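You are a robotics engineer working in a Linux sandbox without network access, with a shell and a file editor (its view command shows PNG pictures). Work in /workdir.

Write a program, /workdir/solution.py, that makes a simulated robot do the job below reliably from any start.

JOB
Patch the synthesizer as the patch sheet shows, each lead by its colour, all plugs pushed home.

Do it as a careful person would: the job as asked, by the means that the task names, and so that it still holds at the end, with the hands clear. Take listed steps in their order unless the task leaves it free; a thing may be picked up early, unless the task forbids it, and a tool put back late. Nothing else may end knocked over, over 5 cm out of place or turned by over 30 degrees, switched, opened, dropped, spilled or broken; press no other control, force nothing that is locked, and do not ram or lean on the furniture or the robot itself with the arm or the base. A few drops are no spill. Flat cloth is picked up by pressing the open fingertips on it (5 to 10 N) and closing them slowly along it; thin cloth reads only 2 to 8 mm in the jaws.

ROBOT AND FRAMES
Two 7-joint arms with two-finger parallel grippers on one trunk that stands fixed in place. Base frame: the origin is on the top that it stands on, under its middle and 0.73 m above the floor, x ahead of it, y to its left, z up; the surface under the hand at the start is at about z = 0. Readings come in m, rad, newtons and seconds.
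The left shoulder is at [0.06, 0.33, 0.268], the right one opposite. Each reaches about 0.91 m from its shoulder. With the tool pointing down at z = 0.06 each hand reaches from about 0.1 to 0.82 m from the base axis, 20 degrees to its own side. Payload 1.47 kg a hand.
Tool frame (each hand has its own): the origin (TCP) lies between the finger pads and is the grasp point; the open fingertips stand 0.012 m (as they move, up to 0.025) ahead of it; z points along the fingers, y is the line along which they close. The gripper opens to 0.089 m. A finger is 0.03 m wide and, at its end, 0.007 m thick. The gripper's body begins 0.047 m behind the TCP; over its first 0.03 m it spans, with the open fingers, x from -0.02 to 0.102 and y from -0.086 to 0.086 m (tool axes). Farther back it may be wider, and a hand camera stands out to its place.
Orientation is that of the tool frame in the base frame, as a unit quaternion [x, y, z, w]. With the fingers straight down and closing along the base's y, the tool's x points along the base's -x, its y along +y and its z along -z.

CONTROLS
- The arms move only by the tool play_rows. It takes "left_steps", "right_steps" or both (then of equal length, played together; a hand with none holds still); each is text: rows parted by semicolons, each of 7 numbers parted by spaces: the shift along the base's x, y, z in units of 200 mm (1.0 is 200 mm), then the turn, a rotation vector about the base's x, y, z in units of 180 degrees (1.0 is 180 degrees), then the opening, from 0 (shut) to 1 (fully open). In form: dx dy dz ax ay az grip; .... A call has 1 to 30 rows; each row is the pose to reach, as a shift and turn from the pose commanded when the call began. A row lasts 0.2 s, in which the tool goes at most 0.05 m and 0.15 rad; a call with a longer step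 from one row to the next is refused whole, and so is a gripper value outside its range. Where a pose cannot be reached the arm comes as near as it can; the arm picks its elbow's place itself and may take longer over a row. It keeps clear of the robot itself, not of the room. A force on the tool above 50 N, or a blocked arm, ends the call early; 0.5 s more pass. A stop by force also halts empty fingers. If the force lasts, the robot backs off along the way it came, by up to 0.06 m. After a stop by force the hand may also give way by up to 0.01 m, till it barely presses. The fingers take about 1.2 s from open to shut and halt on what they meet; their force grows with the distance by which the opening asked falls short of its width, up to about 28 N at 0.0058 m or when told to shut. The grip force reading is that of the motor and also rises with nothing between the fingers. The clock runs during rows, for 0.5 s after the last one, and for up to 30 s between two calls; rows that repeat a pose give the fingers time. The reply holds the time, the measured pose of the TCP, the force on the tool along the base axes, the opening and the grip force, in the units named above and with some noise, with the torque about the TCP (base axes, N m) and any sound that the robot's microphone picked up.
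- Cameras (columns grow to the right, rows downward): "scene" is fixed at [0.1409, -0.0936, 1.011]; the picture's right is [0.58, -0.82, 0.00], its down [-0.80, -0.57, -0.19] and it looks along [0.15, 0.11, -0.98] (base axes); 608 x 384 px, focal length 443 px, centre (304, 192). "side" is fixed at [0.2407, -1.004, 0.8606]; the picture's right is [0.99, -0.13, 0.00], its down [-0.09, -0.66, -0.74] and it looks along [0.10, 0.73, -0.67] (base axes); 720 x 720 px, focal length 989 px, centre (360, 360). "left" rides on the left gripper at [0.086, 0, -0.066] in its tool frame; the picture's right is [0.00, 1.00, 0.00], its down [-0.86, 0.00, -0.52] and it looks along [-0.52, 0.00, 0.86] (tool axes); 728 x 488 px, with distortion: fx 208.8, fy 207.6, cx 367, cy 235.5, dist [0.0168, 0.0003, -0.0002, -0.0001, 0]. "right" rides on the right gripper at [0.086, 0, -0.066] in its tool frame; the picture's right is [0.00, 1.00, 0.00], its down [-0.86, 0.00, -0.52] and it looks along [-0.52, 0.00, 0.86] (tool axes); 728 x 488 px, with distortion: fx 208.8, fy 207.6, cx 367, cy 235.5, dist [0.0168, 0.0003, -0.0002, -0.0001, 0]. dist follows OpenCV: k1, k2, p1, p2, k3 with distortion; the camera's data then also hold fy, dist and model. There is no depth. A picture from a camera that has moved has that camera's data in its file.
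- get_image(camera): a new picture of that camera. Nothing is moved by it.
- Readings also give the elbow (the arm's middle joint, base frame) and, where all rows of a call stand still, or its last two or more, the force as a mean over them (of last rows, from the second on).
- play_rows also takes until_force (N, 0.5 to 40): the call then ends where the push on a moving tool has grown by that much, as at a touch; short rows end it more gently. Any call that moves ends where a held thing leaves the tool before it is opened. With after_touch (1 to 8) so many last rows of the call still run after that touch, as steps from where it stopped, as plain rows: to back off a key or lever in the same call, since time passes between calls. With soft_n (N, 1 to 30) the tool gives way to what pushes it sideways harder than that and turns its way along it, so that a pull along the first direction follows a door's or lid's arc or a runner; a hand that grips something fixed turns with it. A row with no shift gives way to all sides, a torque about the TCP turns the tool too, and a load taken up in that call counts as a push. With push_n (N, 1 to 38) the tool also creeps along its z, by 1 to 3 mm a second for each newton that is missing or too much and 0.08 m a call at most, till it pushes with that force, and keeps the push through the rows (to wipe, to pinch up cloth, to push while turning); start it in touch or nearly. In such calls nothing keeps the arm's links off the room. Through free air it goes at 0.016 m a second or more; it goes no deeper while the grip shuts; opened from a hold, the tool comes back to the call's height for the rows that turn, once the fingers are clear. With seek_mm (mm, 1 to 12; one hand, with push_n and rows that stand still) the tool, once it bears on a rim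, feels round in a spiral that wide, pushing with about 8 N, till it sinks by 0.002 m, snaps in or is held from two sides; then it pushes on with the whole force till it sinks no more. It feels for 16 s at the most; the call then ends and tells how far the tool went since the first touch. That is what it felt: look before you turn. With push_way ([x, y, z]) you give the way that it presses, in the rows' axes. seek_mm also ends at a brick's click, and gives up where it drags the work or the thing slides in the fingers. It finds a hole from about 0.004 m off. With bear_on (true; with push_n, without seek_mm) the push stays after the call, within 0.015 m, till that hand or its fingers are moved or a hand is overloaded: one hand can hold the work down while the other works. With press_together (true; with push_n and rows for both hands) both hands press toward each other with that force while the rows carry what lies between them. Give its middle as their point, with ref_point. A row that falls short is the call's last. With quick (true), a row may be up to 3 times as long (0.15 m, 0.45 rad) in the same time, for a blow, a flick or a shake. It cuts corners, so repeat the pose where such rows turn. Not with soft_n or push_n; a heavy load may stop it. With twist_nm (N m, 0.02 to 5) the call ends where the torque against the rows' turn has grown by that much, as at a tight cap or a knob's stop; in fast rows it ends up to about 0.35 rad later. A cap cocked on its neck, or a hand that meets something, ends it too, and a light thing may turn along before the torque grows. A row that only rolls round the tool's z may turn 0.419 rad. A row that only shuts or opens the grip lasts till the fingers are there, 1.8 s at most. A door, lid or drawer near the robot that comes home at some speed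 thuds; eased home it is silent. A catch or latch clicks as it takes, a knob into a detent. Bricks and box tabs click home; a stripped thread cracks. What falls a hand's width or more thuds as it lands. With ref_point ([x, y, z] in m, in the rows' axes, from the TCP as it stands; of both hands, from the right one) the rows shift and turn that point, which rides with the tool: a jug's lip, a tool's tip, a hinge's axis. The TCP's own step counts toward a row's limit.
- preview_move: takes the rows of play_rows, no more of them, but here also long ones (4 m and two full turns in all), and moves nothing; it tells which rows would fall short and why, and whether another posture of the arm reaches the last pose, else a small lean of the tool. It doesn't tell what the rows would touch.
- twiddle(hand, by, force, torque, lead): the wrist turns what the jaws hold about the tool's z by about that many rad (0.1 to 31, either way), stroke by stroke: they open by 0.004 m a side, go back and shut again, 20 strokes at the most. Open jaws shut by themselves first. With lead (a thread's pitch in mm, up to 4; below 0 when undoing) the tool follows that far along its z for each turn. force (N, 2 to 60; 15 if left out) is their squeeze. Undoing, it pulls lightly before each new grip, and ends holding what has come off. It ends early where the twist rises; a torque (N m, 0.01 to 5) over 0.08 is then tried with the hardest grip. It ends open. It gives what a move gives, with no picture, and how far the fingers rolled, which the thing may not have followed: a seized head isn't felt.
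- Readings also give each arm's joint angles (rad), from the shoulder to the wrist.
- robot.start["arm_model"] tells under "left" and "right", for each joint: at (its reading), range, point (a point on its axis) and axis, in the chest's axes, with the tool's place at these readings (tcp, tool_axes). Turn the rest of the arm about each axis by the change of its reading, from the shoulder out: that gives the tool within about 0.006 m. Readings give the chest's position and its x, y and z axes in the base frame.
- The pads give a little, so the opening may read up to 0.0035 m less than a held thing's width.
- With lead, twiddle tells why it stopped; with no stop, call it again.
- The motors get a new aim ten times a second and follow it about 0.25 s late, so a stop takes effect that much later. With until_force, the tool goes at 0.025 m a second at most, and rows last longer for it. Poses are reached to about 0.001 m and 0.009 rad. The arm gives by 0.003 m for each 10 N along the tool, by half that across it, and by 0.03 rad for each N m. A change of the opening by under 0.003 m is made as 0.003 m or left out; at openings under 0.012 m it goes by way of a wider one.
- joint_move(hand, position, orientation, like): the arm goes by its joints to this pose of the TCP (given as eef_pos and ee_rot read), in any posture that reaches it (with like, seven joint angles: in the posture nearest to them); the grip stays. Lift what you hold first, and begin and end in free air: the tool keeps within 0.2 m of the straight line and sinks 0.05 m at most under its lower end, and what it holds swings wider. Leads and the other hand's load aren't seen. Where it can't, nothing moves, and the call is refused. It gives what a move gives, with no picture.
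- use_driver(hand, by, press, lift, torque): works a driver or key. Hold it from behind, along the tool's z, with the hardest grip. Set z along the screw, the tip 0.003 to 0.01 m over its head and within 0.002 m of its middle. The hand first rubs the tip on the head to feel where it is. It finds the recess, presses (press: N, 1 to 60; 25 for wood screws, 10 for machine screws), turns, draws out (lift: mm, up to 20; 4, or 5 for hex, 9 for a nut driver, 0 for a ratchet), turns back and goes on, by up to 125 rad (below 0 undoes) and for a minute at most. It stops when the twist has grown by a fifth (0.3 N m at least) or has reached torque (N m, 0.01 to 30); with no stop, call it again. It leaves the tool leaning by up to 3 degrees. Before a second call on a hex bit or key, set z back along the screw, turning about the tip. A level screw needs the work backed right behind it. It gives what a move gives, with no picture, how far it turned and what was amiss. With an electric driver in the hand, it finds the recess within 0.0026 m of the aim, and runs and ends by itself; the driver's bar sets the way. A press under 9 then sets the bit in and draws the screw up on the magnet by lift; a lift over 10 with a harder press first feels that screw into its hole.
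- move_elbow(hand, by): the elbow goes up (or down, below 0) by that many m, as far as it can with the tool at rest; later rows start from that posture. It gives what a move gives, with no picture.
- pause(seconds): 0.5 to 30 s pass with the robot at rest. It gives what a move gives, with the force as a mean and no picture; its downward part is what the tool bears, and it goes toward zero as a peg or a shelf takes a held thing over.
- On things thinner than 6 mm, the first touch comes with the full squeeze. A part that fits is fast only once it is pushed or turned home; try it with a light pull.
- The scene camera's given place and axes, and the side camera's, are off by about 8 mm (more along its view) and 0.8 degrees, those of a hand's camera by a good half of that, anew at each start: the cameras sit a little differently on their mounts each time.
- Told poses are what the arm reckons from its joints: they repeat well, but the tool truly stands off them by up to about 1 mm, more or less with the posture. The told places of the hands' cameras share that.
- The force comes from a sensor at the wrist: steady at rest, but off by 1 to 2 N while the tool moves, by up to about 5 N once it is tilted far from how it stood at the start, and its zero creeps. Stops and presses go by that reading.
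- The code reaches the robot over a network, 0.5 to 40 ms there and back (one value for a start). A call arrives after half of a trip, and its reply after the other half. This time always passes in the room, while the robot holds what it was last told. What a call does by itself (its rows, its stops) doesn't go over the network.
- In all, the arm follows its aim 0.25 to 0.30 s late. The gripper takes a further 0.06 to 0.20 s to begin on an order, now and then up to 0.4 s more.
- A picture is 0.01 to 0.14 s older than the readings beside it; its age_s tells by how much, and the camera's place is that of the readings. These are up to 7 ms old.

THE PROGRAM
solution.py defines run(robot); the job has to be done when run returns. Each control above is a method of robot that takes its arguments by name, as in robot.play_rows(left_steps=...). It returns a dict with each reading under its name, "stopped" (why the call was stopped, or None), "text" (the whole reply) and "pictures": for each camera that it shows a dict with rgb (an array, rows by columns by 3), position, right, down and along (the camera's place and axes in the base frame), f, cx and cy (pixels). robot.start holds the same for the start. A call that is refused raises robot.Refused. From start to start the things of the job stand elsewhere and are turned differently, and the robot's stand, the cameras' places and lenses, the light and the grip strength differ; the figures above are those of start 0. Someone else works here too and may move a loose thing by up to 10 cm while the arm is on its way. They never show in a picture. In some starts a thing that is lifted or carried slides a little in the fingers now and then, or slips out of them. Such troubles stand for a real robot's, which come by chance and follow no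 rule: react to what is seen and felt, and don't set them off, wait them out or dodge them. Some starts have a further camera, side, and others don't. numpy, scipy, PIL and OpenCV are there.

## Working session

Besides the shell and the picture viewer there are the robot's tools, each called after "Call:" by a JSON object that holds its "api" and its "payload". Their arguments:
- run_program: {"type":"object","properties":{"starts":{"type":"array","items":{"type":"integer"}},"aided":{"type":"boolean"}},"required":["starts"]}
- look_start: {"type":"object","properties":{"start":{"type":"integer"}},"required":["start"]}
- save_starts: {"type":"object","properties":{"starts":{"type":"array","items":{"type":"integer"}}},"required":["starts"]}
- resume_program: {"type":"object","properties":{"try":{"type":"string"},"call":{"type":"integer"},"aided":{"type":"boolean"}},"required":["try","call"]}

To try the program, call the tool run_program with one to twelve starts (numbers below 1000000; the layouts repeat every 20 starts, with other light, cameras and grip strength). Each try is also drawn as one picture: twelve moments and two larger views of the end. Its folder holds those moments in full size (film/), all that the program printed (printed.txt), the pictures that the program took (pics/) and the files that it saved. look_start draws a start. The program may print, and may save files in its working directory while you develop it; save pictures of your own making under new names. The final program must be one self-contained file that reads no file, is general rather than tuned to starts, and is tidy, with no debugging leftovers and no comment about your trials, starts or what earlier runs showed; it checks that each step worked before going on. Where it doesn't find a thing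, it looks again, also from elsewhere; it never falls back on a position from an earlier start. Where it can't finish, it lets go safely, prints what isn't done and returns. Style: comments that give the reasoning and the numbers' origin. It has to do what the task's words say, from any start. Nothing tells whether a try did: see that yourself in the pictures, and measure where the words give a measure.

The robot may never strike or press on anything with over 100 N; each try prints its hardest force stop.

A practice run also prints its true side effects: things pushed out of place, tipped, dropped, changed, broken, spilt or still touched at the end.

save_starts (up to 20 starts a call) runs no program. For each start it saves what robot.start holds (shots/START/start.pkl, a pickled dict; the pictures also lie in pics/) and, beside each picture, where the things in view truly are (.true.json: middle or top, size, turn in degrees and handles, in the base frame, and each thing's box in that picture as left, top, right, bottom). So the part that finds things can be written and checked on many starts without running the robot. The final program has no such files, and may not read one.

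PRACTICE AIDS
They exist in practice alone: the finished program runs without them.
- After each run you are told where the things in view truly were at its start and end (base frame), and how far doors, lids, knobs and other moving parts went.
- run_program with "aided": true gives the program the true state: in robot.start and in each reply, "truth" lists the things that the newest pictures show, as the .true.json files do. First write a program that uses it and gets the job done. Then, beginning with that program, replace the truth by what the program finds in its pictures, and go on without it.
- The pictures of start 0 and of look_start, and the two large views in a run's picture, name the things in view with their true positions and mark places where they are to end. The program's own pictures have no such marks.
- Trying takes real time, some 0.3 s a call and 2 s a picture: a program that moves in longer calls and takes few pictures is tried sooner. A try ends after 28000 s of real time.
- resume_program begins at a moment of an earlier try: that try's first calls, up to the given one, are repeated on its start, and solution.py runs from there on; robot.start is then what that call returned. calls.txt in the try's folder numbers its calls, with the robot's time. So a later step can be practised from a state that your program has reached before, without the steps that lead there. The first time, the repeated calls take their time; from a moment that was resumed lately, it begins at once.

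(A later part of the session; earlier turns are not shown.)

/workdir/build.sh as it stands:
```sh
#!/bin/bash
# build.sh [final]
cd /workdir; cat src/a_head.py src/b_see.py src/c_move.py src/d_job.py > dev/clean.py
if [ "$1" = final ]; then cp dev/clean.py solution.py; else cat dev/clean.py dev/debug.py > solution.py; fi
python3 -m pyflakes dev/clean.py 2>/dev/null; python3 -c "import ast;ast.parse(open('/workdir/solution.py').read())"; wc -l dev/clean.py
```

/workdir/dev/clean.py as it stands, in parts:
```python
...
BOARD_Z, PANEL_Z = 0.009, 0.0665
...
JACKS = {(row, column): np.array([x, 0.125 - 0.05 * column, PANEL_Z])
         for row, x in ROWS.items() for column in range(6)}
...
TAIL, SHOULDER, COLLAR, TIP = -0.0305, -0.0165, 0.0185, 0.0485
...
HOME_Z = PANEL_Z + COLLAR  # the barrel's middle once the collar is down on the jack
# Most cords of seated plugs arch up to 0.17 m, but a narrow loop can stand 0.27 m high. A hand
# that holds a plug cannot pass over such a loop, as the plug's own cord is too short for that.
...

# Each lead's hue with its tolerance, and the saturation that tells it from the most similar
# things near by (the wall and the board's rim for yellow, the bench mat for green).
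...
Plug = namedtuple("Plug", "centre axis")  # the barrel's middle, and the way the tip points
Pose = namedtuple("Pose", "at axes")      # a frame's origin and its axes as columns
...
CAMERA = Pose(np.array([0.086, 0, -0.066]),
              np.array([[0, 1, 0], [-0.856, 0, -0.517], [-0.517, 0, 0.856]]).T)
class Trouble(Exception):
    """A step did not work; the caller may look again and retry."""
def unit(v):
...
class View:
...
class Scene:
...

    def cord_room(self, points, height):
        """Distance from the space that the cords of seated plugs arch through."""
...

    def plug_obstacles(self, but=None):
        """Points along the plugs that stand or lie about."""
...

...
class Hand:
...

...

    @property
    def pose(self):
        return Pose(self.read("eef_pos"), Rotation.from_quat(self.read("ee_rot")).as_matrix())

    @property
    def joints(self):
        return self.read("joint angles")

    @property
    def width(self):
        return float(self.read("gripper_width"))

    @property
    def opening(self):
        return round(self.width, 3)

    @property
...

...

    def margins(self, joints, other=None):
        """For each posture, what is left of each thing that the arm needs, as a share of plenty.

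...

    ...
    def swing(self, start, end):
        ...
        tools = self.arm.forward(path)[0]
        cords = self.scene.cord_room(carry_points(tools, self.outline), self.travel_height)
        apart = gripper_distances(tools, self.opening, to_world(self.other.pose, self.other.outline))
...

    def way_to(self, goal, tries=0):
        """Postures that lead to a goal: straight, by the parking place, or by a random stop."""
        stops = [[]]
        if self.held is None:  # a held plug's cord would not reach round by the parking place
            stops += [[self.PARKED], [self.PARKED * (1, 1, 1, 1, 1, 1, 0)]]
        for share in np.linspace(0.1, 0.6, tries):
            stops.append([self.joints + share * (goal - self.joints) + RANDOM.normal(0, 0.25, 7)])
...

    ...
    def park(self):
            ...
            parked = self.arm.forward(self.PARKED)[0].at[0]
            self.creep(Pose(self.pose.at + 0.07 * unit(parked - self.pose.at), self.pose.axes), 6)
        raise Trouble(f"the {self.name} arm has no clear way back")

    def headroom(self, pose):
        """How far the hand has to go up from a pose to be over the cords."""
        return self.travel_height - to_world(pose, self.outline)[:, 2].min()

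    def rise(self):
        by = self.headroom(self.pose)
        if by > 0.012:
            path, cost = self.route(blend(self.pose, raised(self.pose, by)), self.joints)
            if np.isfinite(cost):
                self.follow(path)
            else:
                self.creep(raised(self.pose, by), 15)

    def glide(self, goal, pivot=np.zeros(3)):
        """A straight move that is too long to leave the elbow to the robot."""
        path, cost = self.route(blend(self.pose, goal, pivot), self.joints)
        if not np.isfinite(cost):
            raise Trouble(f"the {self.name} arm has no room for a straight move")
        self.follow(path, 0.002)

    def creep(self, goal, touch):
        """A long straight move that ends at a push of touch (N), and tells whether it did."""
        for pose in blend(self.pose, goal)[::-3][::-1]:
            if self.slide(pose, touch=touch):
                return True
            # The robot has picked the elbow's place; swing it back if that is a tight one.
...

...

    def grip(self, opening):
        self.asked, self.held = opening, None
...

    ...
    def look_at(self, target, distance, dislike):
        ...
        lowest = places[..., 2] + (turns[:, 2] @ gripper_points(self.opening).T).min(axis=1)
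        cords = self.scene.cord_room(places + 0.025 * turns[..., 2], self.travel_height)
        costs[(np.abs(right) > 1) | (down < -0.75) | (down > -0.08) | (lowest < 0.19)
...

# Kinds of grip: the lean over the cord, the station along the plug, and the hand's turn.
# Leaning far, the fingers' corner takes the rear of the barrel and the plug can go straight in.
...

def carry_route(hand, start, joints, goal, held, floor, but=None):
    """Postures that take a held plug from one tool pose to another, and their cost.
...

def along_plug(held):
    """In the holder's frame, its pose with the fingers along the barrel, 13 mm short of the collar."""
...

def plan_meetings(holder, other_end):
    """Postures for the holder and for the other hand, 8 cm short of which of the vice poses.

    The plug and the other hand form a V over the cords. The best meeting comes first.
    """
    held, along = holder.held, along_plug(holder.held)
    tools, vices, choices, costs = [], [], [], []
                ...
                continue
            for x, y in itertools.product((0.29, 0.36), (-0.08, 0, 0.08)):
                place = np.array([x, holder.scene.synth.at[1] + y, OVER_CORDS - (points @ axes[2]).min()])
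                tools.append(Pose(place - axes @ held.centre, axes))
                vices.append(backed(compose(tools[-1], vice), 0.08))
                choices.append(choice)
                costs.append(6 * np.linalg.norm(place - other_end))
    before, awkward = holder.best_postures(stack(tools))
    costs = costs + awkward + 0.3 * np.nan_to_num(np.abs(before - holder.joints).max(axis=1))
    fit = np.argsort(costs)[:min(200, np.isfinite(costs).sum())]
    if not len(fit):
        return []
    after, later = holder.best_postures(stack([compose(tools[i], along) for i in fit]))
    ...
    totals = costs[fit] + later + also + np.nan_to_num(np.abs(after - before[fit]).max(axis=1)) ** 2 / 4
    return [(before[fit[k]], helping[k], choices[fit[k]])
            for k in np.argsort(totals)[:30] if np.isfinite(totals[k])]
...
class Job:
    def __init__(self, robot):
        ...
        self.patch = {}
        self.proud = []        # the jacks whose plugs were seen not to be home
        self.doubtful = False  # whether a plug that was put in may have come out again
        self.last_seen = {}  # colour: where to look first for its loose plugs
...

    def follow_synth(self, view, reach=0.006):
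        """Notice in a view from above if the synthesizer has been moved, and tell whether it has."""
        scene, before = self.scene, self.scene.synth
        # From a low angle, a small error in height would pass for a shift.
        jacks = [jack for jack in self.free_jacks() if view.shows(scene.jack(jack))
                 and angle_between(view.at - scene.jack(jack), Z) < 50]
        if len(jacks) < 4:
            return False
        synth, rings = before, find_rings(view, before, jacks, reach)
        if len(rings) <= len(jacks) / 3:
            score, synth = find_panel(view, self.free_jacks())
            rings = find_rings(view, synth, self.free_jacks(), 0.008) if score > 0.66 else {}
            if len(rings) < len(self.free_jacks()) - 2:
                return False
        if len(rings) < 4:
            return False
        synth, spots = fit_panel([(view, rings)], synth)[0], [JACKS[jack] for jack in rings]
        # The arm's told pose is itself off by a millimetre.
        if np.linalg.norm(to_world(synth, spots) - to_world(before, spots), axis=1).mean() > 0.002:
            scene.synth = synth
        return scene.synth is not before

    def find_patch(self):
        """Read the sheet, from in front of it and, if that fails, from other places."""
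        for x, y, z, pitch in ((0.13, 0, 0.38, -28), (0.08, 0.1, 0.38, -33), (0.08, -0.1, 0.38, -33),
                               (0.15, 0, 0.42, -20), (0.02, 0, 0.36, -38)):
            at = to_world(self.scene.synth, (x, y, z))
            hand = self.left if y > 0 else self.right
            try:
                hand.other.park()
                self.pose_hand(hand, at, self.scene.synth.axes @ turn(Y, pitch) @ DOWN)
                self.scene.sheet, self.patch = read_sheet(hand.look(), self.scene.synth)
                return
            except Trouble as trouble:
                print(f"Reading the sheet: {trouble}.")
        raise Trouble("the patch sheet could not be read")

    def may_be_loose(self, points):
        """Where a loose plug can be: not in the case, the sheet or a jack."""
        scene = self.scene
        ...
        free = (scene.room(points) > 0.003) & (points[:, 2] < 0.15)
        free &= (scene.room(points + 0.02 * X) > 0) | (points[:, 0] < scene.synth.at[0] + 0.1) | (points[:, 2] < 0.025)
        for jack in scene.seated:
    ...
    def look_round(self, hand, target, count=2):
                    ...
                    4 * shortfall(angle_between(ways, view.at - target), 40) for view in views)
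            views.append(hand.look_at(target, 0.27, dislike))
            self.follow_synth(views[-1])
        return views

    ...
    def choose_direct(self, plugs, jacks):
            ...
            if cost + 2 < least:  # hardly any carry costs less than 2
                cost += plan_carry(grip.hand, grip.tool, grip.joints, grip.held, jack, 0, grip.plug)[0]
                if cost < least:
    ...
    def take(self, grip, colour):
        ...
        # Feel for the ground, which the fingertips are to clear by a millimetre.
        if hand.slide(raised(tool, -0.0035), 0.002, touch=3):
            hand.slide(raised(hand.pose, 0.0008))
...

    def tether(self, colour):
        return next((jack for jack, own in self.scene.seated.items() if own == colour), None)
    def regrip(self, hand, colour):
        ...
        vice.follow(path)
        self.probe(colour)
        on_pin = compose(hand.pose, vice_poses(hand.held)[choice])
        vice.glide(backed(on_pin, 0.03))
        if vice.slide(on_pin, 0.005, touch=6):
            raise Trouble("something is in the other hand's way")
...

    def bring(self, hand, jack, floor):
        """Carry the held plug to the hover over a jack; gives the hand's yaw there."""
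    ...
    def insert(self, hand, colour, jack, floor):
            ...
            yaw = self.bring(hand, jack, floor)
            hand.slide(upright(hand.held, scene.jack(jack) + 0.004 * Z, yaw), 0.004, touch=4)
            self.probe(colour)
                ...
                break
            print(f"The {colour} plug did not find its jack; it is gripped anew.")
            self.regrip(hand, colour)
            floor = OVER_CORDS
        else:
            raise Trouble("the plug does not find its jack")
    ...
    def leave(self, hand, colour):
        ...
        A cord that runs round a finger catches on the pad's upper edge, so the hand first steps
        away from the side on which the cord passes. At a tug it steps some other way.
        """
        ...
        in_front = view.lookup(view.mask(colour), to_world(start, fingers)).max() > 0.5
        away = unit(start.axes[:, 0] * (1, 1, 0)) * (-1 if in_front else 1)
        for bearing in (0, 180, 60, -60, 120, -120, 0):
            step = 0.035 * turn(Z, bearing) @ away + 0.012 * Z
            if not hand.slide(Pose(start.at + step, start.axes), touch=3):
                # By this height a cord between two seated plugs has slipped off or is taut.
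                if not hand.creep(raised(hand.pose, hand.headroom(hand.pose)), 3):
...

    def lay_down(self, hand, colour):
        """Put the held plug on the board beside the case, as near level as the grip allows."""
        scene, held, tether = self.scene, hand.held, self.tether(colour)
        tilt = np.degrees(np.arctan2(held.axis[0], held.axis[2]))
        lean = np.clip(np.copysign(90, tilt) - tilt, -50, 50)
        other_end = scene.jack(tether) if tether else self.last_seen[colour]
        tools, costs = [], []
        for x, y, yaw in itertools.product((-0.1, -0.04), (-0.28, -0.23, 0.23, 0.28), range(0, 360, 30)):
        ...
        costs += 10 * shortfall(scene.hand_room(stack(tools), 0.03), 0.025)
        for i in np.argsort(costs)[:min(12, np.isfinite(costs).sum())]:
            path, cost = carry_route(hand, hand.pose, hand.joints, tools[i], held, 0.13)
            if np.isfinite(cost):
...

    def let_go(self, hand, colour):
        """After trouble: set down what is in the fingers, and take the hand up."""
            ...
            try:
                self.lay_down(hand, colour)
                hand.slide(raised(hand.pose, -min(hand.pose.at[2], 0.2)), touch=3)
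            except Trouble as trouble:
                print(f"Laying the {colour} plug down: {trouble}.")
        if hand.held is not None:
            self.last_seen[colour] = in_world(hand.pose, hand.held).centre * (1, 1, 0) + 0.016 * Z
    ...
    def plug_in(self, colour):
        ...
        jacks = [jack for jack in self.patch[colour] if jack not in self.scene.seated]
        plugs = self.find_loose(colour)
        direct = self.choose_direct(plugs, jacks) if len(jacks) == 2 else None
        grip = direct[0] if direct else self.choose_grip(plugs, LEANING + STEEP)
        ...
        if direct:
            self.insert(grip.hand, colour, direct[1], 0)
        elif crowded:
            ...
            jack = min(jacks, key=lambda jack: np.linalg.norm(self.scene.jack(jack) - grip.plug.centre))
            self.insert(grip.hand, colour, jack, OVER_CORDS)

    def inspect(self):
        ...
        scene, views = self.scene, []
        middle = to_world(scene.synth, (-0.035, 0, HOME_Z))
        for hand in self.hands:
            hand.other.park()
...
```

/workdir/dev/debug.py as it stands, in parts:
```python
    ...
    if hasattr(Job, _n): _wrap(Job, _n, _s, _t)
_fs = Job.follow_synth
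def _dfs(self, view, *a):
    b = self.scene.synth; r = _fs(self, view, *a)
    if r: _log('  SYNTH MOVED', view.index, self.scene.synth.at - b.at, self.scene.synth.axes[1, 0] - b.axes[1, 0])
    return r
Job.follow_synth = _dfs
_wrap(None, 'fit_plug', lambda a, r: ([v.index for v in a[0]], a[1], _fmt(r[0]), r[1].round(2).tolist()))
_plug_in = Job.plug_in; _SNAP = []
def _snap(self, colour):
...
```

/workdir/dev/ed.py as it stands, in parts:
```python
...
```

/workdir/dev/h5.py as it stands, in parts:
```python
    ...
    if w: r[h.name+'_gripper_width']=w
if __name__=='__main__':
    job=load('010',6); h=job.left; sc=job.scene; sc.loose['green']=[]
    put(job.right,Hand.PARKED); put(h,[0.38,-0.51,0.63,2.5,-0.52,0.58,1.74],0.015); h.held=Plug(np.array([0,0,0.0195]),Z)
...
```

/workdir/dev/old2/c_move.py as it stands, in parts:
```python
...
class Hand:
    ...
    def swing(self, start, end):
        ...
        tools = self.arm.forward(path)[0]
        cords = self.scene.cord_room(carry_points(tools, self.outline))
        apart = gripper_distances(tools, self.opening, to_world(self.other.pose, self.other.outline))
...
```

View /workdir/mine/z.png

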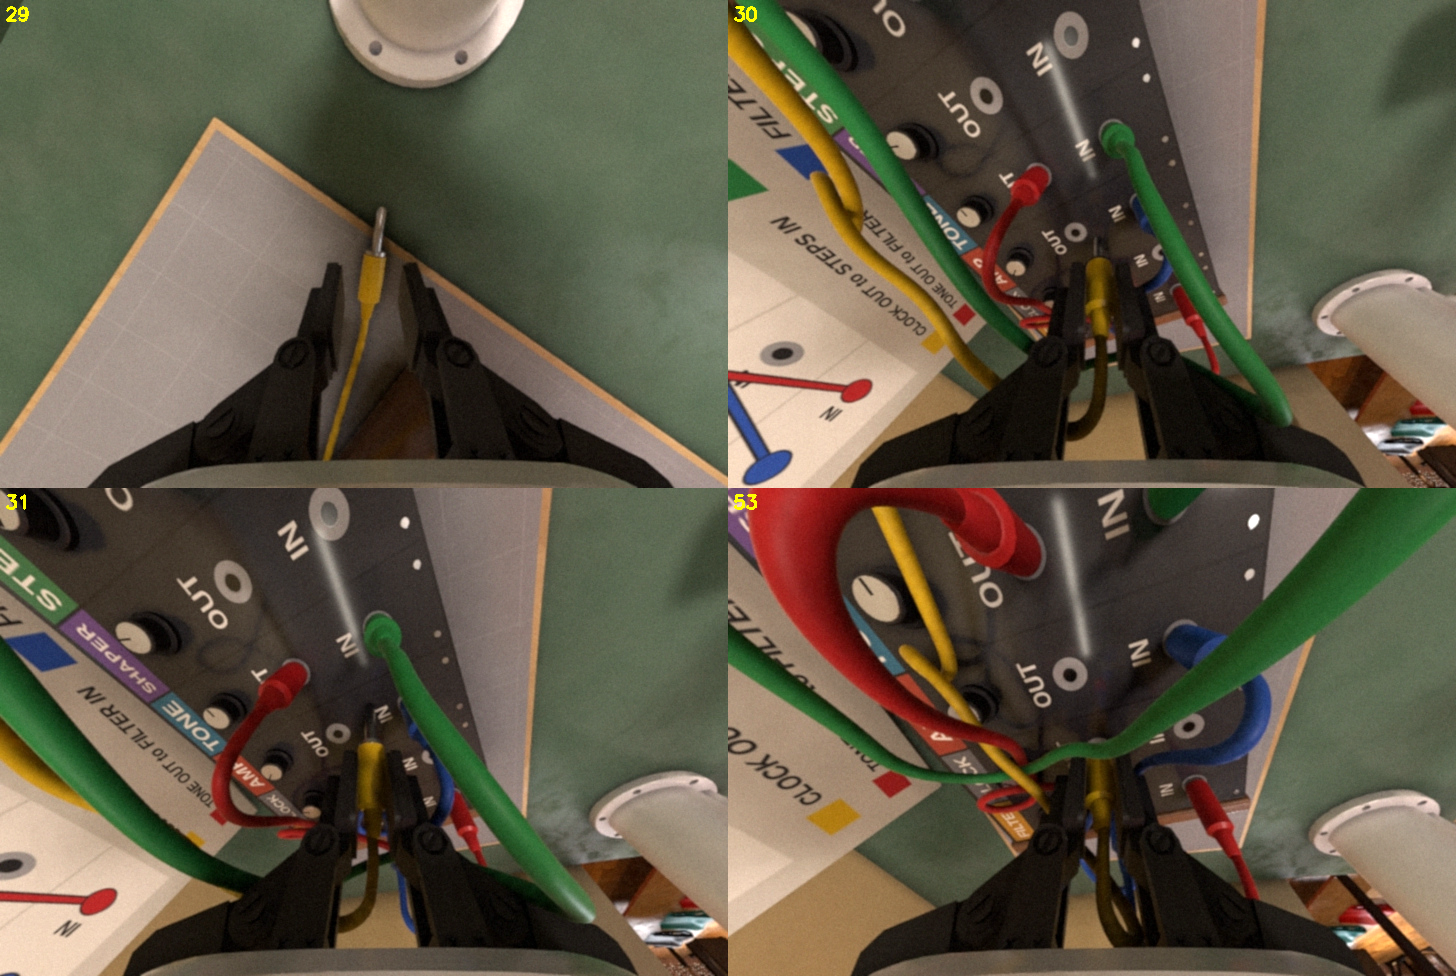

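```bash
cd /workdir && cat > /tmp/e.py <<'E'
exec(open('dev/ed.py').read())
# ---- constants
cut(A,'# Most cords of seated plugs','# Each lead\'s hue','''# Most cords of seated plugs arch up to 0.17 m, but between two plugs a loop can stand 0.28 m high.
OVER_CORDS, OVER_LOOPS = 0.195, 0.285
# How far apart a lead's two tails may be taken: its 0.42 m, less the bends round the fingers.
LEASH = 0.32
TUG = 3.5  # over the force reading's noise in motion, and a third of what drags the synthesizer

''')
# ---- scene
cut(C,'    def cord_room(self, points, height):','    def plug_obstacles','''    @property
    def ceiling(self):
        """The height over all cords."""
        looped = len(set(self.seated.values())) < len(self.seated)
        return OVER_LOOPS if looped else OVER_CORDS

    def cord_room(self, points):
        """Distance from the space that the cords of seated plugs arch through."""
        if not self.seated:
            return np.full(points.shape[:-1], np.inf)
        local = to_frame(self.synth, points)
        wide = ((-0.2, -0.33, 0), (0.2, 0.33, OVER_CORDS - 0.015))
        tall = ((-0.15, -0.2, 0), (0.13, 0.2, self.ceiling - 0.015))
        return np.minimum(box_distance(local, wide), box_distance(local, tall))

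''')
cut(C,'    @property\n    def travel_height','    def margins')
sub(C,'carry_points(tools, self.outline), self.travel_height)','carry_points(tools, self.outline))')
sub(C,'places + 0.025 * turns[..., 2], self.travel_height)','places + 0.025 * turns[..., 2])')
cut(C,'        stops = [[]]\n','        for share in np.linspace(0.1','''        stops = [[], [self.PARKED], [self.PARKED * (1, 1, 1, 1, 1, 1, 0)]]
''')
sub(C,'self.creep(Pose(self.pose.at + 0.07 * unit(parked - self.pose.at), self.pose.axes), 6)','self.slide(Pose(self.pose.at + 0.07 * unit(parked - self.pose.at), self.pose.axes), touch=6)')
cut(C,'    def headroom(self, pose):','    def glide','''    def headroom(self, pose):
        """How far the hand has to go up from a pose to be over the cords."""
        return self.scene.ceiling - to_world(pose, self.outline)[:, 2].min()

    def rise(self):
        """Take the hand up over the cords. One that runs round a finger catches on the pad's
        upper edge, so at a tug the hand steps aside, each time another way, and tries again."""
        start = self.pose
        for bearing in (0, 180, 90, 270, 45, 225, 135, 315):
            by = self.headroom(self.pose)
            if by < 0.012:
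                return
            poses = blend(self.pose, raised(self.pose, by))
            path, cost = self.route(poses, self.joints)
            if np.isfinite(cost) and self.scene.cord_room(to_world(self.pose, self.outline)).min() > 0:
                self.follow(path)
                return
            if not self.creep(poses, 3):
                return
            print(f"A cord has caught on the {self.name} hand.")
            step = 0.05 * turn(Z, bearing) @ unit(start.axes[:, 0] * (1, 1, 0) + 1e-6)
            self.slide(Pose(np.append((start.at + step)[:2], self.pose.at[2]), start.axes), touch=3)
        raise Trouble(f"the {self.name} hand cannot get free of a cord")

''')
cut(C,'    def creep(self, goal, touch):','    def grip(self','''    def creep(self, poses, touch=TUG):
        """Go slowly through the poses; at a push or tug of touch (N), back off and tell so."""
        path, cost = self.route(poses, self.joints)
        trail, force = [self.pose, *poses], self.read("wrist_force")
        for first in range(0, len(poses), 4):
            last = min(first + 4, len(poses))
            if (self.slide(*poses[first:last], touch=touch)
                    or np.linalg.norm(self.read("wrist_force") - force) > touch + 2):
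                near = min(range(first, last + 1),
                           key=lambda i: np.linalg.norm(trail[i].at - self.pose.at))
                self.slide(*trail[max(near - 3, 0):max(near, 1)][::-1], touch=10)
                return True
            # The robot has picked the elbow's place; swing it back to the planned one.
            if np.isfinite(cost) and np.abs(self.joints - path[last - 1]).max() > 0.25:
                self.hop(poses[last - 1], path[last - 1])
        return False

    def slide(self, *goals, step=0.01, touch=None):
        """Short straight moves. With touch (N) they end at that push, and tell whether they did."""
        now, rows = self.pose, [np.zeros(6)]
        for goal in goals:
            row = np.concatenate([goal.at - now.at, turn_between(now.axes, goal.axes)])
            shift, spin = np.linalg.norm((row - rows[-1]).reshape(2, 3), axis=1)
            count = min(int(max(shift / step, spin / 0.08)) + 1, 29 // len(goals))
            rows += list(np.linspace(rows[-1], row, count + 1)[1:])
        rows = np.array(rows[1:] + rows[-1:])  # the last row lets the arm settle
        self.play(rows / np.repeat([0.2, np.pi], 3), **({"until_force": touch} if touch else {}))
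        return self.check(touch)

''')
s=open(D).read()
for a in ('0.002, touch=3','0.005, touch=6','0.004, touch=4'): s=s.replace(', '+a,', step='+a)
open(D,'w').write(s)
# ---- planning
cut(D,'def carry_route(','def along_plug','''def through(marks):
    return [pose for a, b in zip(marks, marks[1:]) for pose in blend(a, b)]


def low_way(scene, start, goal, held, but=None):
    """Poses that take a held plug from one tool pose to another, and the cost of their detour.

    The way is kept as low as there is room for, if need be by a bow toward the robot, as a high
    way would hoist the lead's other plug.
    """
    lifts, ways = np.arange(0, 0.24, 0.015), []
    straight = blend(start, goal, held.centre)
    heights = np.array([to_world(pose, held.centre)[2] for pose in straight])
    stems = np.concatenate([scene.plug_obstacles(but), scene.cord_stems()])
    for bow in (0, 0.03, 0.06):
        poses = [Pose(pose.at - bow * np.sin(np.pi * (i + 1) / len(straight)) * X, pose.axes)
                 for i, pose in enumerate(straight)]
        tools = stack([raised(pose, lift) for pose in poses for lift in lifts])
        plug = carry_points(tools, plug_points(held))
        apart = np.linalg.norm(plug[:, ::3, None] - stems, axis=-1).min(axis=(1, 2), initial=np.inf)
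        bent = gripper_distances(tools, 0.015, scene.cord_stems()).min(axis=1, initial=np.inf)
        room = np.min([scene.hand_room(tools, 0.015, but), scene.room(plug).min(axis=1) - 0.005,
                       apart - 0.01, bent + 0.005], axis=0).reshape(len(poses), -1)
        # Near its end the way needs no more room than the end itself has.
        needed = np.minimum(0.018, room[-1, 0] - 0.002 + 0.004 * np.arange(len(poses))[::-1])
        tight = room < needed[:, None]
        least = np.where(tight.any(axis=1), len(lifts) - tight[:, ::-1].argmax(axis=1), 0) * 0.015
        wanted = heights + np.maximum(least, np.append(least[1:], 0))
        # Go up once and down once.
        wanted = np.minimum(np.maximum.accumulate(wanted), np.maximum.accumulate(wanted[::-1])[::-1])
        marks = [start, raised(start, max(wanted[0] - heights[0], 0.025)),
                 *(raised(pose, max(lift, 0.025 - 0.008 * i))
                   if i < 4 else raised(pose, lift)
                   for i, (pose, lift) in enumerate(zip(poses, wanted - heights))), goal]
        ways.append((through(marks), 20 * (wanted.max() - heights[-1]) + 8 * bow))
    return min(ways, key=lambda way: way[1])


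def high_way(scene, start, goal, held, leash):
    """The like, but straight up, over the loops as far as the lead's length allows, and down."""
    tail, marks = held.centre + TAIL * held.axis, []
    outline = np.concatenate([gripper_points(0.015), plug_points(held)])
    for pose in (start, *blend(start, goal, tail)):
        away, lowest = to_world(pose, tail) - leash.at, to_world(pose, outline)[:, 2].min()
        spare = np.sqrt(max(leash.length ** 2 - away[0] ** 2 - away[1] ** 2, 0)) - away[2]
        marks.append(raised(pose, np.clip(spare, OVER_CORDS - lowest, scene.ceiling - lowest)))
    return through([start, *marks, goal]), 0


def plan_carry(hand, start, joints, held, jack, leash=None, but=None):
    """The best way from a tool pose to the hover over a jack: its cost, its poses and the hand's
    yaw at its end. It is the high way if a leash is given, and else the low one."""
    scene, place, yaws = hand.scene, hand.scene.jack(jack), np.arange(-180, 180, 10)
    tools = stack([upright(held, place + (COLLAR - TIP) * Z, yaw) for yaw in yaws])
    room = scene.hand_room(tools, 0.027, but)
    bent = shortfall(gripper_distances(tools, 0.027, scene.cord_stems()), 0.02).sum(axis=1)
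    over_panel = scene.ground(carry_points(tools, CAMERA.at[None]))[:, 0] > BOARD_Z
    postures, costs = hand.best_postures(tools, Hand.PARKED[None])
    costs += (3 * shortfall(room, 0.01) + 0.1 * bent + 0.5 * over_panel
              + 0.3 * np.nan_to_num(np.abs(postures[:, 6] - joints[6])))
    costs[room < 0.003] = np.inf
    plans = [(np.inf, None, None)]
    for i in np.argsort(costs)[:14]:
        if costs[i] < plans[-1][0] and len(plans) < 3:
            goal = upright(held, place + HOVER * Z, yaws[i])
            poses, cost = (high_way(scene, start, goal, held, leash) if leash else
                           low_way(scene, start, goal, held, but))
            cost += costs[i] + hand.route(poses, joints)[1]
            if cost < plans[-1][0]:
                plans.append((cost, poses, yaws[i]))
    return plans[-1]


''')
sub(D,'# Kinds of grip:','''# Where the tail of a held plug's mate is, and how far from it the held one's may go.
Leash = namedtuple("Leash", "at length")

# Kinds of grip:''')
sub(D,'''def plan_meetings(holder, other_end):
    """Postures for the holder and for the other hand, 8 cm short of which of the vice poses.
''','''def plan_meetings(holder, leash):
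    """The holder's pose, the other hand's posture 8 cm short of a vice pose, and which that is.
''')
cut(D,'            for x, y in itertools.product((0.29, 0.36)','    before, awkward','''            for x, y in itertools.product((0.29, 0.36), (-0.08, 0, 0.08)):
                place = np.array([x, scene.synth.at[1] + y, 0])
                tail = place + TAIL * axes @ held.axis - leash.at
                spare = np.sqrt(max(leash.length ** 2 - tail[0] ** 2 - tail[1] ** 2, 0)) - tail[2]
                drop = -(points @ axes[2]).min()
                place[2] = np.clip(spare, OVER_CORDS + drop, scene.ceiling + drop)
                tools.append(Pose(place - axes @ held.centre, axes))
                vices.append(backed(compose(tools[-1], vice), 0.08))
                choices.append(choice)
                costs.append(4 * np.linalg.norm(place - leash.at) + 40 * (scene.ceiling + drop - place[2]))
''')
sub(D,'    held, along = holder.held, along_plug(holder.held)','    scene, held, along = holder.scene, holder.held, along_plug(holder.held)')
sub(D,'return [(before[fit[k]], helping[k]','return [(tools[fit[k]], helping[k]')
sub(D,'grip.held, jack, 0, grip.plug)[0]','grip.held, jack, None, grip.plug)[0]')
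# ---- following the synthesizer
cut(D,'    def follow_synth(','    def find_patch','''    def follow_synth(self, view, reach=0.006):
        """Check the synthesizer's place in a view, and follow it if it has been moved.

        Gives True if it is found, False if it is missed, and None if the view cannot tell.
        """
        scene, synth, free = self.scene, self.scene.synth, self.free_jacks()
        slants = {jack: angle_between(view.at - scene.jack(jack), Z) for jack in free}
        jacks = [jack for jack in free if view.shows(scene.jack(jack)) and slants[jack] < 60]
        rings = find_rings(view, synth, jacks, reach)
        if len(rings) > max(len(jacks) / 3, 1):
            # From a low angle, a small error in height would pass for a shift.
            rings = {jack: pixel for jack, pixel in rings.items() if slants[jack] < 50}
        elif len(jacks) < 3:
            return None
        else:
            # The jacks repeat every 5 cm, so only a view of nearly all tells a new place.
            synth = find_panel(view, free)[1]
            seen, rings = len(rings), find_rings(view, synth, free, 0.008)
            if len(rings) < max(len(free) - 2, seen + 2, 3):
                return None if seen else False
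        if len(rings) > 2:
            synth, spots = fit_panel([(view, rings)], synth)[0], [JACKS[jack] for jack in rings]
            # The arm's told pose is itself off by a millimetre.
            if np.linalg.norm(to_world(synth, spots) - to_world(scene.synth, spots), axis=1).mean() > 0.002:
                scene.synth = synth
        return True

    def refind_synth(self):
        """Look down on the panel from several places, until its jacks are made out."""
        for bearing, height in ((180, 80), (-120, 65), (120, 65), (180, 55), (-60, 70), (60, 70)):
            way, hand = turn(Z, bearing) @ turn(Y, -height) @ X, self.hands[0 < bearing < 180 ^ 1]
            hand.other.park()
            view = hand.look_at(self.scene.synth.at + PANEL_Z * Z, 0.36,
                                lambda ways: angle_between(ways, way) / 10)
            if self.follow_synth(view):
                return
        raise Trouble("the synthesizer's jacks cannot be made out")

''')
sub(D,'''way, hand = turn(Z, bearing) @ turn(Y, -height) @ X, self.hands[0 < bearing < 180 ^ 1]
''','''way = turn(Z, bearing) @ turn(Y, -height) @ X
            hand = self.left if 0 < bearing < 180 else self.right
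''')
sub(D,'''            views.append(hand.look_at(target, 0.27, dislike))
            self.follow_synth(views[-1])
''','''            views.append(hand.look_at(target, 0.27, dislike))
''')
sub(D,'''        plugs = self.find_loose(colour)
''','''        self.leash = LEASH
        self.refind_synth()
        plugs = self.find_loose(colour)
''')
sub(D,'''        middle = to_world(scene.synth, (-0.035, 0, HOME_Z))
''','''        self.refind_synth()
        middle = to_world(scene.synth, (-0.035, 0, HOME_Z))
''')
sub(D,'''                self.follow_synth(views[-1])
        self.doubtful''','''        self.doubtful''')
sub(D,"        self.proud = []  ","        self.leash = LEASH   # shortened whenever the lead in hand tugs\n        self.proud = []  ")
# ---- regrip, bring
cut(D,'    def tether(self, colour):','        self.probe(colour)\n        on_pin','''    def leash_of(self, colour):
        """The leash on a held plug, from its mate in a jack or lying loose."""
        scene = self.scene
        ends = [scene.jack(jack) + (COLLAR - TAIL) * Z for jack, own in scene.seated.items() if own == colour]
        ends += [plug.centre for plug in scene.loose[colour]]
        return Leash(ends[0] if ends else self.last_seen[colour], self.leash)

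    def carry(self, hand, poses):
        """Take the held plug through the poses, and tell whether it got there without a tug."""
        if not hand.creep(poses):
            return True
        print("A cord has tugged at the hand.")
        self.leash -= 0.035
        if self.leash < LEASH - 0.15:
            raise Trouble("its cord is caught")
        return False

    def carry_to_any(self, hand, colour, goals):
        """Take the held plug the high way to the first goal that can be reached; gives its index."""
        for i, goal in enumerate(goals):
            poses = high_way(self.scene, hand.pose, goal, hand.held, self.leash_of(colour))[0]
            if np.isfinite(hand.route(poses, hand.joints)[1]):
                return i if self.carry(hand, poses) else None
        raise Trouble(f"the {hand.name} arm finds no way for the plug")

    def regrip(self, hand, colour):
        """While the other hand holds the pin like a vice, swing the fingers in line with the plug."""
        vice = hand.other
        vice.grip(0.04)
        for skip in range(0, 24, 4):
            meetings = plan_meetings(hand, self.leash_of(colour))[skip:]
            i = self.carry_to_any(hand, colour, [meeting[0] for meeting in meetings])
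            path = None if i is None else vice.way_to(meetings[i][1], 60)
            if path is not None:
                break
        else:
            raise Trouble("the hands find no place to meet")
        choice = meetings[i][2]
        vice.follow(path)
''')
cut(D,'    def bring(self, hand, jack, floor):','            hand.slide(upright(','''    def bring(self, hand, colour, jack, low):
        """Carry the held plug to the hover over a jack; gives the hand's yaw there."""
        scene = self.scene
        for _ in range(6):
            leash, synth = None if low else self.leash_of(colour), scene.synth
            _, poses, yaw = plan_carry(hand, hand.pose, hand.joints, hand.held, jack, leash)
            if poses is None and not low:
                break
            if poses is not None and self.carry(hand, poses):
                if self.follow_synth(hand.look()) is False:
                    raise Trouble("the synthesizer is not where it was")
                if scene.synth is synth:
                    return yaw
                if np.linalg.norm(scene.jack(jack) - to_world(synth, JACKS[jack])) < 0.008:
                    return yaw
            low = False
        raise Trouble("the arm cannot carry the plug to its jack")

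    def insert(self, hand, colour, jack, low):
        """Put the held plug into a jack. If the tip misses it, the plug is set anew in the grip."""
        scene = self.scene
        for seek in (6, 10, 12):
            yaw = self.bring(hand, colour, jack, low)
''')
sub(D,'''                if scene.synth is synth:
                    return yaw
''','')
sub(D,'''            print(f"The {colour} plug did not find its jack; it is gripped anew.")
            self.regrip(hand, colour)
            floor = OVER_CORDS
''','''            print(f"The {colour} plug did not find its jack.")
            hand.hop(raised(hand.pose, 0.015), hand.joints)
            if seek < 12:
                self.regrip(hand, colour)
            low = False
''')
sub(D,'colour, direct[1], 0)','colour, direct[1], low=True)')
sub(D,'colour, jack, OVER_CORDS)','colour, jack, low=False)')
cut(D,'''        away = unit(start.axes[:, 0]''','    def lay_down','''        away = unit(start.axes[:, 0] * (1, 1, 0)) * (-1 if in_front else 1)
        hand.slide(Pose(start.at + 0.035 * away + 0.012 * Z, start.axes), touch=3)
        hand.rise()

''')
sub(D,"away from the side on which the cord passes. At a tug it steps some other way.","away from the side on which the cord passes.")
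sub(D,"scene, held, tether = self.scene, hand.held, self.tether(colour)","scene, held = self.scene, hand.held")
sub(D,"        other_end = scene.jack(tether) if tether else self.last_seen[colour]\n","        other_end = self.leash_of(colour).at\n")
cut(D,'        for i in np.argsort(costs)[:min(12, np.isfinite(costs).sum())]:\n            path, cost = carry_route','    def let_go','''        goals = [tools[i] for i in np.argsort(costs)[:min(12, np.isfinite(costs).sum())]]
        while self.carry_to_any(hand, colour, goals) is None:
            goals = goals[1:]

''')
sub(D,'''                self.lay_down(hand, colour)
                hand.slide(raised(hand.pose, -min(hand.pose.at[2], 0.2)), touch=3)
            except Trouble as trouble:
                print(f"Laying the {colour} plug down: {trouble}.")
''','''                self.leash = LEASH - 0.05
                self.lay_down(hand, colour)
            except Trouble as trouble:
                print(f"Laying the {colour} plug down: {trouble}.")
            hand.span = 0
            hand.slide(raised(hand.pose, -hand.pose.at[2]), touch=3)
''')
sub(D,'''        free &= (scene.room(points + 0.02 * X)''','''        free &= (scene.room(points + 0.02 * X)''')
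cut(G,'_fs = Job.follow_synth',"_wrap(None, 'fit_plug'",'''_fs = Job.follow_synth
def _dfs(self, view, *a):
    b = self.scene.synth; r = _fs(self, view, *a)
    if self.scene.synth is not b: _log('  SYNTH MOVED', view.index, self.scene.synth.at - b.at, self.scene.synth.axes[1, 0] - b.axes[1, 0])
    elif not r: _log('  synth', view.index, r)
    return r
Job.follow_synth = _dfs
''')
E
python3 /tmp/e.py && ./build.sh && cat > dev/h6.py <<'E'
exec(open('dev/h5.py').read().split("if __name__=='__main__':\n    job=load")[0])
job=load('015',5); h=job.right; sc=job.scene; sc.loose['yellow']=[]
put(job.left,Hand.PARKED,0.04); put(h,[-0.36,-0.21,0.9,2.81,0.14,0.91,2.9],0.015); h.held=Plug(np.array([-0.0062,0,0.0221]),unit(np.array([0.91,0,0.42])))
t=time.time(); L=job.leash_of('yellow'); M=plan_meetings(h,L); print(L,len(M),time.time()-t)
for m in M[:6]:
    poses=high_way(sc,h.pose,m[0],h.held,L)[0]; p,c=h.route(poses,h.joints); print(m[0].at,m[0].axes[:,2],m[1].round(2),len(poses),c,p[-1].round(2))
m=M[0]; poses=high_way(sc,h.pose,m[0],h.held,L)[0]; p,c=h.route(poses,h.joints); put(h,p[-1]); print(job.left.way_to(m[1]) is not None)
al=compose(h.pose,along_plug(h.held)); p,c=h.route(blend(h.pose,al),h.joints); put(h,p[-1]); h.held=Plug(np.array([0,0,0.0195]),Z)
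c,poses,yaw=plan_carry(h,h.pose,h.joints,h.held,('OUT',1),L); print(c,yaw); print(np.array([in_world(p,h.held).centre for p in poses]))
E
python3 dev/h6.py
```

```text
1853 dev/clean.py
Leash(at=array([ 0.31 , -0.148,  0.116]), length=0.32) 30 0.38478589057922363
[ 0.348 -0.12   0.339] [ 0.294  0.819 -0.492] [ 0.   -0.67  0.6   2.24  0.86  1.12  2.78] 28 0.3985105251935913 [-0.26 -0.98  0.3   2.77  1.35  1.29  2.7 ]
[ 0.346 -0.118  0.35 ] [ 0.385  0.71  -0.589] [ 0.03 -0.89  0.6   2.5   1.2   0.95  2.5 ] 29 0.39038207950227943 [-0.09 -1.06  0.3   2.75  1.19  1.07  2.74]
[ 0.376 -0.119  0.377] [-0.561  0.744 -0.363] [ 0.34  0.22 -0.    1.59  0.97  1.74  1.17] 32 0.4585308396938238 [ 0.01 -0.01 -0.    1.96  0.95  1.96  0.38]
[ 0.376 -0.116  0.386] [-0.49   0.586 -0.646] [ 0.33 -0.01 -0.    1.93  1.09  1.49  0.84] 33 0.4649357000839623 [ 0.13 -0.1  -0.    1.87  0.73  1.85  0.39]
[ 0.306 -0.119  0.377] [-0.561  0.744 -0.363] [ 0.4  -0.   -0.    1.87  0.98  1.66  1.16] 32 0.4629177703295554 [ 0.01 -0.25 -0.    2.2   0.94  1.96  0.37]
[ 0.373 -0.112  0.388] [-0.338  0.383 -0.86 ] [ 0.33 -0.19 -0.    2.21  1.31  1.3   0.45] 33 0.4642066879254295 [ 0.29 -0.2  -0.    1.85  0.49  1.72  0.43]
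True
0.5802313466541696 80
[[ 0.36  -0.103  0.31 ]
 [ 0.359 -0.089  0.311]
 [ 0.358 -0.076  0.315]
 [ 0.358 -0.062  0.319]
 [ 0.358 -0.048  0.322]
 [ 0.358 -0.034  0.325]
 [ 0.359 -0.02   0.327]
 [ 0.36  -0.006  0.33 ]
 [ 0.361  0.008  0.331]
 [ 0.362  0.023  0.332]
 [ 0.363  0.037  0.333]
 [ 0.364  0.052  0.329]
 [ 0.364  0.052  0.304]
 [ 0.364  0.052  0.279]
 [ 0.364  0.052  0.254]
 [ 0.364  0.052  0.229]
 [ 0.364  0.052  0.205]
 [ 0.364  0.052  0.18 ]
 [ 0.364  0.052  0.155]
 [ 0.364  0.052  0.13 ]]
```

```bash
cd /workdir && cat > /tmp/e.py <<'E'
exec(open('dev/ed.py').read())
sub(D,'''        direct = self.choose_direct(plugs''','''        for plug, jack in itertools.product(plugs, jacks):
            if np.linalg.norm(plug.centre + (COLLAR + 0.005) * plug.axis - self.scene.jack(jack)) < 0.008 \\
                    and angle_between(plug.axis, -Z) < 10:
                # It stands in its jack already; the inspection will tell whether it is home.
                self.scene.seated[jack], self.doubtful = colour, True
                self.scene.loose[colour] = [other for other in plugs if other is not plug]
                return
        direct = self.choose_direct(plugs''')
E
python3 /tmp/e.py && ./build.sh && cat > sm <<'E'
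#!/bin/bash
# sm RUN: one line per event
cd /workdir; for d in runs/$1*; do echo "== $d"; grep -E "PRINT|NOTE|SYNTH|synth [0-9]|SNAP|Traceback|Error|REFUSED|END|push_home|draw_out " $d/log.txt | grep -v -E "<- draw_out" | sed -E "s/'the (left|right) tool went since the first touch: /\1/; s/, 'stopped in row 5 .*//; s/^\[ *[0-9]+\] *//" | cut -c1-${2:-130} | awk '/^SNAP/{printf "\n%s@%d ", $2, $4; next} {printf "| %s ", $0} END{print ""}' | sed 's/PRINT //g; s/NOTE //g'; done
E
chmod +x sm
```

```text
1860 dev/clean.py
```

Call:
{"api": "run_program", "payload": {"starts": [1,2], "aided": true}}

```text
start 1: the program ran to its end; ended at 1627 s after 1129 calls; force stops 0; side effects: none; picture: runs/016_start1/film.png
truly, at the start (base frame, m): yellow synthesizer lead middle [0.414, -0.188, 0.013]; yellow synthesizer plug middle [0.274, -0.166, 0.017], turned -90.0 degrees; yellow synthesizer plug middle [0.274, -0.21, 0.017], turned -90.0 degrees; green synthesizer lead middle [0.414, 0.337, 0.013]; green synthesizer plug middle [0.273, 0.359, 0.017], turned -90.0 degrees; green synthesizer plug middle [0.273, 0.315, 0.017], turned -90.0 degrees; red synthesizer lead middle [0.414, -0.283, 0.013]; red synthesizer plug middle [0.274, -0.261, 0.017], turned -90.0 degrees; red synthesizer plug middle [0.274, -0.305, 0.017], turned -90.0 degrees; blue synthesizer lead middle [0.414, 0.242, 0.013]; blue synthesizer plug middle [0.273, 0.264, 0.017], turned -90.0 degrees; blue synthesizer plug middle [0.273, 0.22, 0.017], turned -90.0 degrees; desktop synthesizer middle [0.369, 0.027, 0.045], turned -90.0 degrees; synthesizer kit board middle [0.369, 0.027, 0.005], turned -90.0 degrees; patch sheet middle [0.644, 0.012, 0.133], turned -90.0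 degrees
truly, at the end (base frame, m): yellow synthesizer lead middle [0.416, -0.177, 0.013]; yellow synthesizer plug middle [0.275, -0.164, 0.017], turned -87.0 degrees; yellow synthesizer plug middle [0.278, -0.186, 0.017], turned -101.0 degrees; green synthesizer lead middle [0.401, -0.046, 0.12]; green synthesizer plug middle [0.365, -0.098, 0.076], turned -152.0 degrees; green synthesizer plug middle [0.31, 0.002, 0.076], turned -66.0 degrees; red synthesizer lead middle [0.386, 0.105, 0.129]; red synthesizer plug middle [0.365, 0.002, 0.076], turned -82.0 degrees; red synthesizer plug middle [0.309, 0.152, 0.076], turned 6.0 degrees; blue synthesizer lead middle [0.404, 0.078, 0.13]; blue synthesizer plug middle [0.31, 0.052, 0.076], turned -81.0 degrees; blue synthesizer plug middle [0.365, 0.152, 0.076], turned -20.0 degrees
The yellow plug is no longer in its jack.
The yellow lead: the right hand did not close on the plug.
The yellow lead: its plug lies where no grip has room.
The yellow lead: its plug lies where no grip has room.
The yellow lead: its plug lies where no grip has room.
The yellow lead: its plug lies where no grip has room.
The yellow lead: its plug lies where no grip has room.
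The yellow lead: its plug lies where no grip has room.
The yellow lead: its plug lies where no grip has room.
The yellow lead: its plug lies where no grip has room.
The yellow lead: its plug lies where no grip has room.
The yellow lead: its plug lies where no grip has room.
The yellow lead: its plug lies where no grip has room.
The yellow lead: its plug lies where no grip has room.
The yellow lead: its plug lies where no grip has room.
The yellow lead: its plug lies where no grip has room.
The yellow lead: its plug lies where no grip has room.
The yellow lead: its plug lies where no grip has room.
The yellow lead: its plug lies where no grip has room.
The yellow lead: its plug lies where no grip has room.
The yellow lead: its plug lies where no grip has room.
The yellow lead: its plug lies where no grip has room.
The yellow lead: its plug lies where no grip has room.
Not done: no yellow plug is in the OUT jack 2; no yellow plug is in the IN jack 6.

start 2: the program ran to its end; ended at 20 s after 16 calls; force stops 1, the hardest at 50 N; side effects: none; picture: runs/016_start2/film.png
truly, at the start (base frame, m): yellow synthesizer lead middle [0.414, -0.296, 0.013]; yellow synthesizer plug middle [0.273, -0.274, 0.017], turned -90.0 degrees; yellow synthesizer plug middle [0.274, -0.318, 0.017], turned -90.0 degrees; green synthesizer lead middle [0.41, 0.229, 0.013]; green synthesizer plug middle [0.269, 0.251, 0.017], turned -90.0 degrees; green synthesizer plug middle [0.27, 0.207, 0.017], turned -90.0 degrees; red synthesizer lead middle [0.415, -0.39, 0.013]; red synthesizer plug middle [0.274, -0.369, 0.017], turned -90.0 degrees; red synthesizer plug middle [0.274, -0.413, 0.017], turned -90.0 degrees; blue synthesizer lead middle [0.411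, 0.135, 0.013]; blue synthesizer plug middle [0.27, 0.156, 0.017], turned -90.0 degrees; blue synthesizer plug middle [0.27, 0.112, 0.017], turned -90.0 degrees; desktop synthesizer middle [0.368, -0.081, 0.045], turned -90.0 degrees; synthesizer kit board middle [0.368, -0.081, 0.005], turned -90.0 degrees; patch sheet middle [0.649, -0.054, 0.133], turned -90.0 degrees
truly, at the end (base frame, m): yellow synthesizer lead middle [0.414, -0.296, 0.013]; yellow synthesizer plug middle [0.273, -0.274, 0.017], turned -90.0 degrees; yellow synthesizer plug middle [0.274, -0.318, 0.017], turned -90.0 degrees; green synthesizer lead middle [0.41, 0.229, 0.013]; green synthesizer plug middle [0.269, 0.251, 0.017], turned -90.0 degrees; green synthesizer plug middle [0.27, 0.207, 0.017], turned -90.0 degrees; red synthesizer lead middle [0.415, -0.39, 0.013]; red synthesizer plug middle [0.274, -0.369, 0.017], turned -90.0 degrees; red synthesizer plug middle [0.274, -0.413, 0.017], turned -90.0 degrees; blue synthesizer lead middle [0.411, 0.135, 0.013]; blue synthesizer plug middle [0.27, 0.156, 0.017], turned -90.0 degrees; blue synthesizer plug middle [0.27, 0.112, 0.017], turned -90.0 degrees; patch sheet middle [0.649, -0.054, 0.133], turned -90.0 degrees; desktop synthesizer middle [0.368, -0.081, 0.045], turned -90.0 degrees
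Giving up: the left arm was stopped: stopped (left hand): the force on the tool passed its limit at 50 N (the readings are from after the stop); the commanded pose is now the measured one.
Clearing away: the left arm was stopped: stopped (left hand): the arm was blocked (forearm on something outside); the commanded pose is now the measured one.
Not done: no lead is patched.
```

```bash
cd /workdir; ./sm 016; ./sm 017
```

```text
== runs/016_start1
| SYNTH MOVED 2 [-0.0001 -0.0038  0.    ] -0.0017481768543003277 | SYNTH MOVED 3 [-0.0011  0.0048  0.    ] -0.0021649420788976306 | SYNTH MOVED 4 [ 0.0032 -0.0024  0.    ] 0.002067068045596804 | SYNTH MOVED 5 [-0.0084 -0.0017  0.    ] 0.0016071459872445035 | SYNTH MOVED 6 [0.0021 0.0027 0.    ] -9.580531380764065e-05 | SYNTH MOVED 8 [-0.0022 -0.0041  0.    ] -0.008181202977003706 
0@64 | t127 [right[-0.0002, 0.0009, -0.0213]', 'heard: snap' 
1@138 | t272 [right[-0.0003, 0.0, -0.0079]' | push_home ('IN', 0) | t281 ['heard: snap'] 
2@296 | synth 35 None | t376 [left[-0.0001, -0.0002, -0.0222]', 'heard: snap' 
3@392 | t511 [left[0.0001, -0.0006, -0.0077]' | push_home ('OUT', 5) | t521 ['heard: snap'] 
4@535 | synth 51 None | t630 [left[-0.0005, -0.0002, -0.0223]', 'heard: snap' 
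5@649 | t778 [left[0.0004, -0.0002, -0.0193]', 'heard: snap' 
6@792 | t874 [right[0.0084, -0.0104, -0.033]' | push_home ('IN', 5) | The yellow plug is no longer in its jack. 
7@938 | The yellow lead: the right hand did not close on the plug. 
8@999 | draw_out yellow 
9@1068 | The yellow lead: its plug lies where no grip has room. 
10@1081 | The yellow lead: its plug lies where no grip has room. 
11@1101 | The yellow lead: its plug lies where no grip has room. 
12@1145 | The yellow lead: its plug lies where no grip has room. 
13@1161 | The yellow lead: its plug lies where no grip has room. 
14@1185 | The yellow lead: its plug lies where no grip has room. 
15@1202 | The yellow lead: its plug lies where no grip has room. 
16@1220 | The yellow lead: its plug lies where no grip has room. 
17@1245 | The yellow lead: its plug lies where no grip has room. 
18@1292 | The yellow lead: its plug lies where no grip has room. 
19@1317 | The yellow lead: its plug lies where no grip has room. 
20@1344 | The yellow lead: its plug lies where no grip has room. 
21@1362 | The yellow lead: its plug lies where no grip has room. 
22@1381 | The yellow lead: its plug lies where no grip has room. 
23@1401 | The yellow lead: its plug lies where no grip has room. 
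24@1451 | The yellow lead: its plug lies where no grip has room. 
25@1475 | The yellow lead: its plug lies where no grip has room. 
26@1493 | The yellow lead: its plug lies where no grip has room. 
27@1518 | The yellow lead: its plug lies where no grip has room. 
28@1545 | The yellow lead: its plug lies where no grip has room. 
29@1571 | The yellow lead: its plug lies where no grip has room. | Not done: no yellow plug is in the OUT jack 2; no yellow plug is in the IN jack 6. | END 
== runs/016_start2
| t9 ['the left forearm leant on something, up to 67 N', 'hardest press of base, trunk or arm so far: 67 N', 'stops so far: 1', | SYNTH MOVED 2 [-0.0012 -0.0023  0.    ] 0.002545692684032711 | SYNTH MOVED 3 [0.0007 0.0027 0.    ] 0.004139634544745452 | SYNTH MOVED 4 [ 0.0023 -0.0017  0.    ] -0.008518914936575226 | t19 ['the left forearm leant on something, up to 83 N', 'hardest press of base, trunk or arm so far: 67 N', 'stops so far: 2, | Giving up: the left arm was stopped: stopped (left hand): the force on the tool passed its limit at 50 N (the readings are f | t20 ['the left forearm leant on something, up to 53 N', 'hardest press of base, trunk or arm so far: 67 N', 'stops so far: 3, | Clearing away: the left arm was stopped: stopped (left hand): the arm was blocked (forearm on something outside); the comman | Not done: no lead is patched. | END 
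== runs/017*
grep: runs/017*/log.txt: No such file or directory
```

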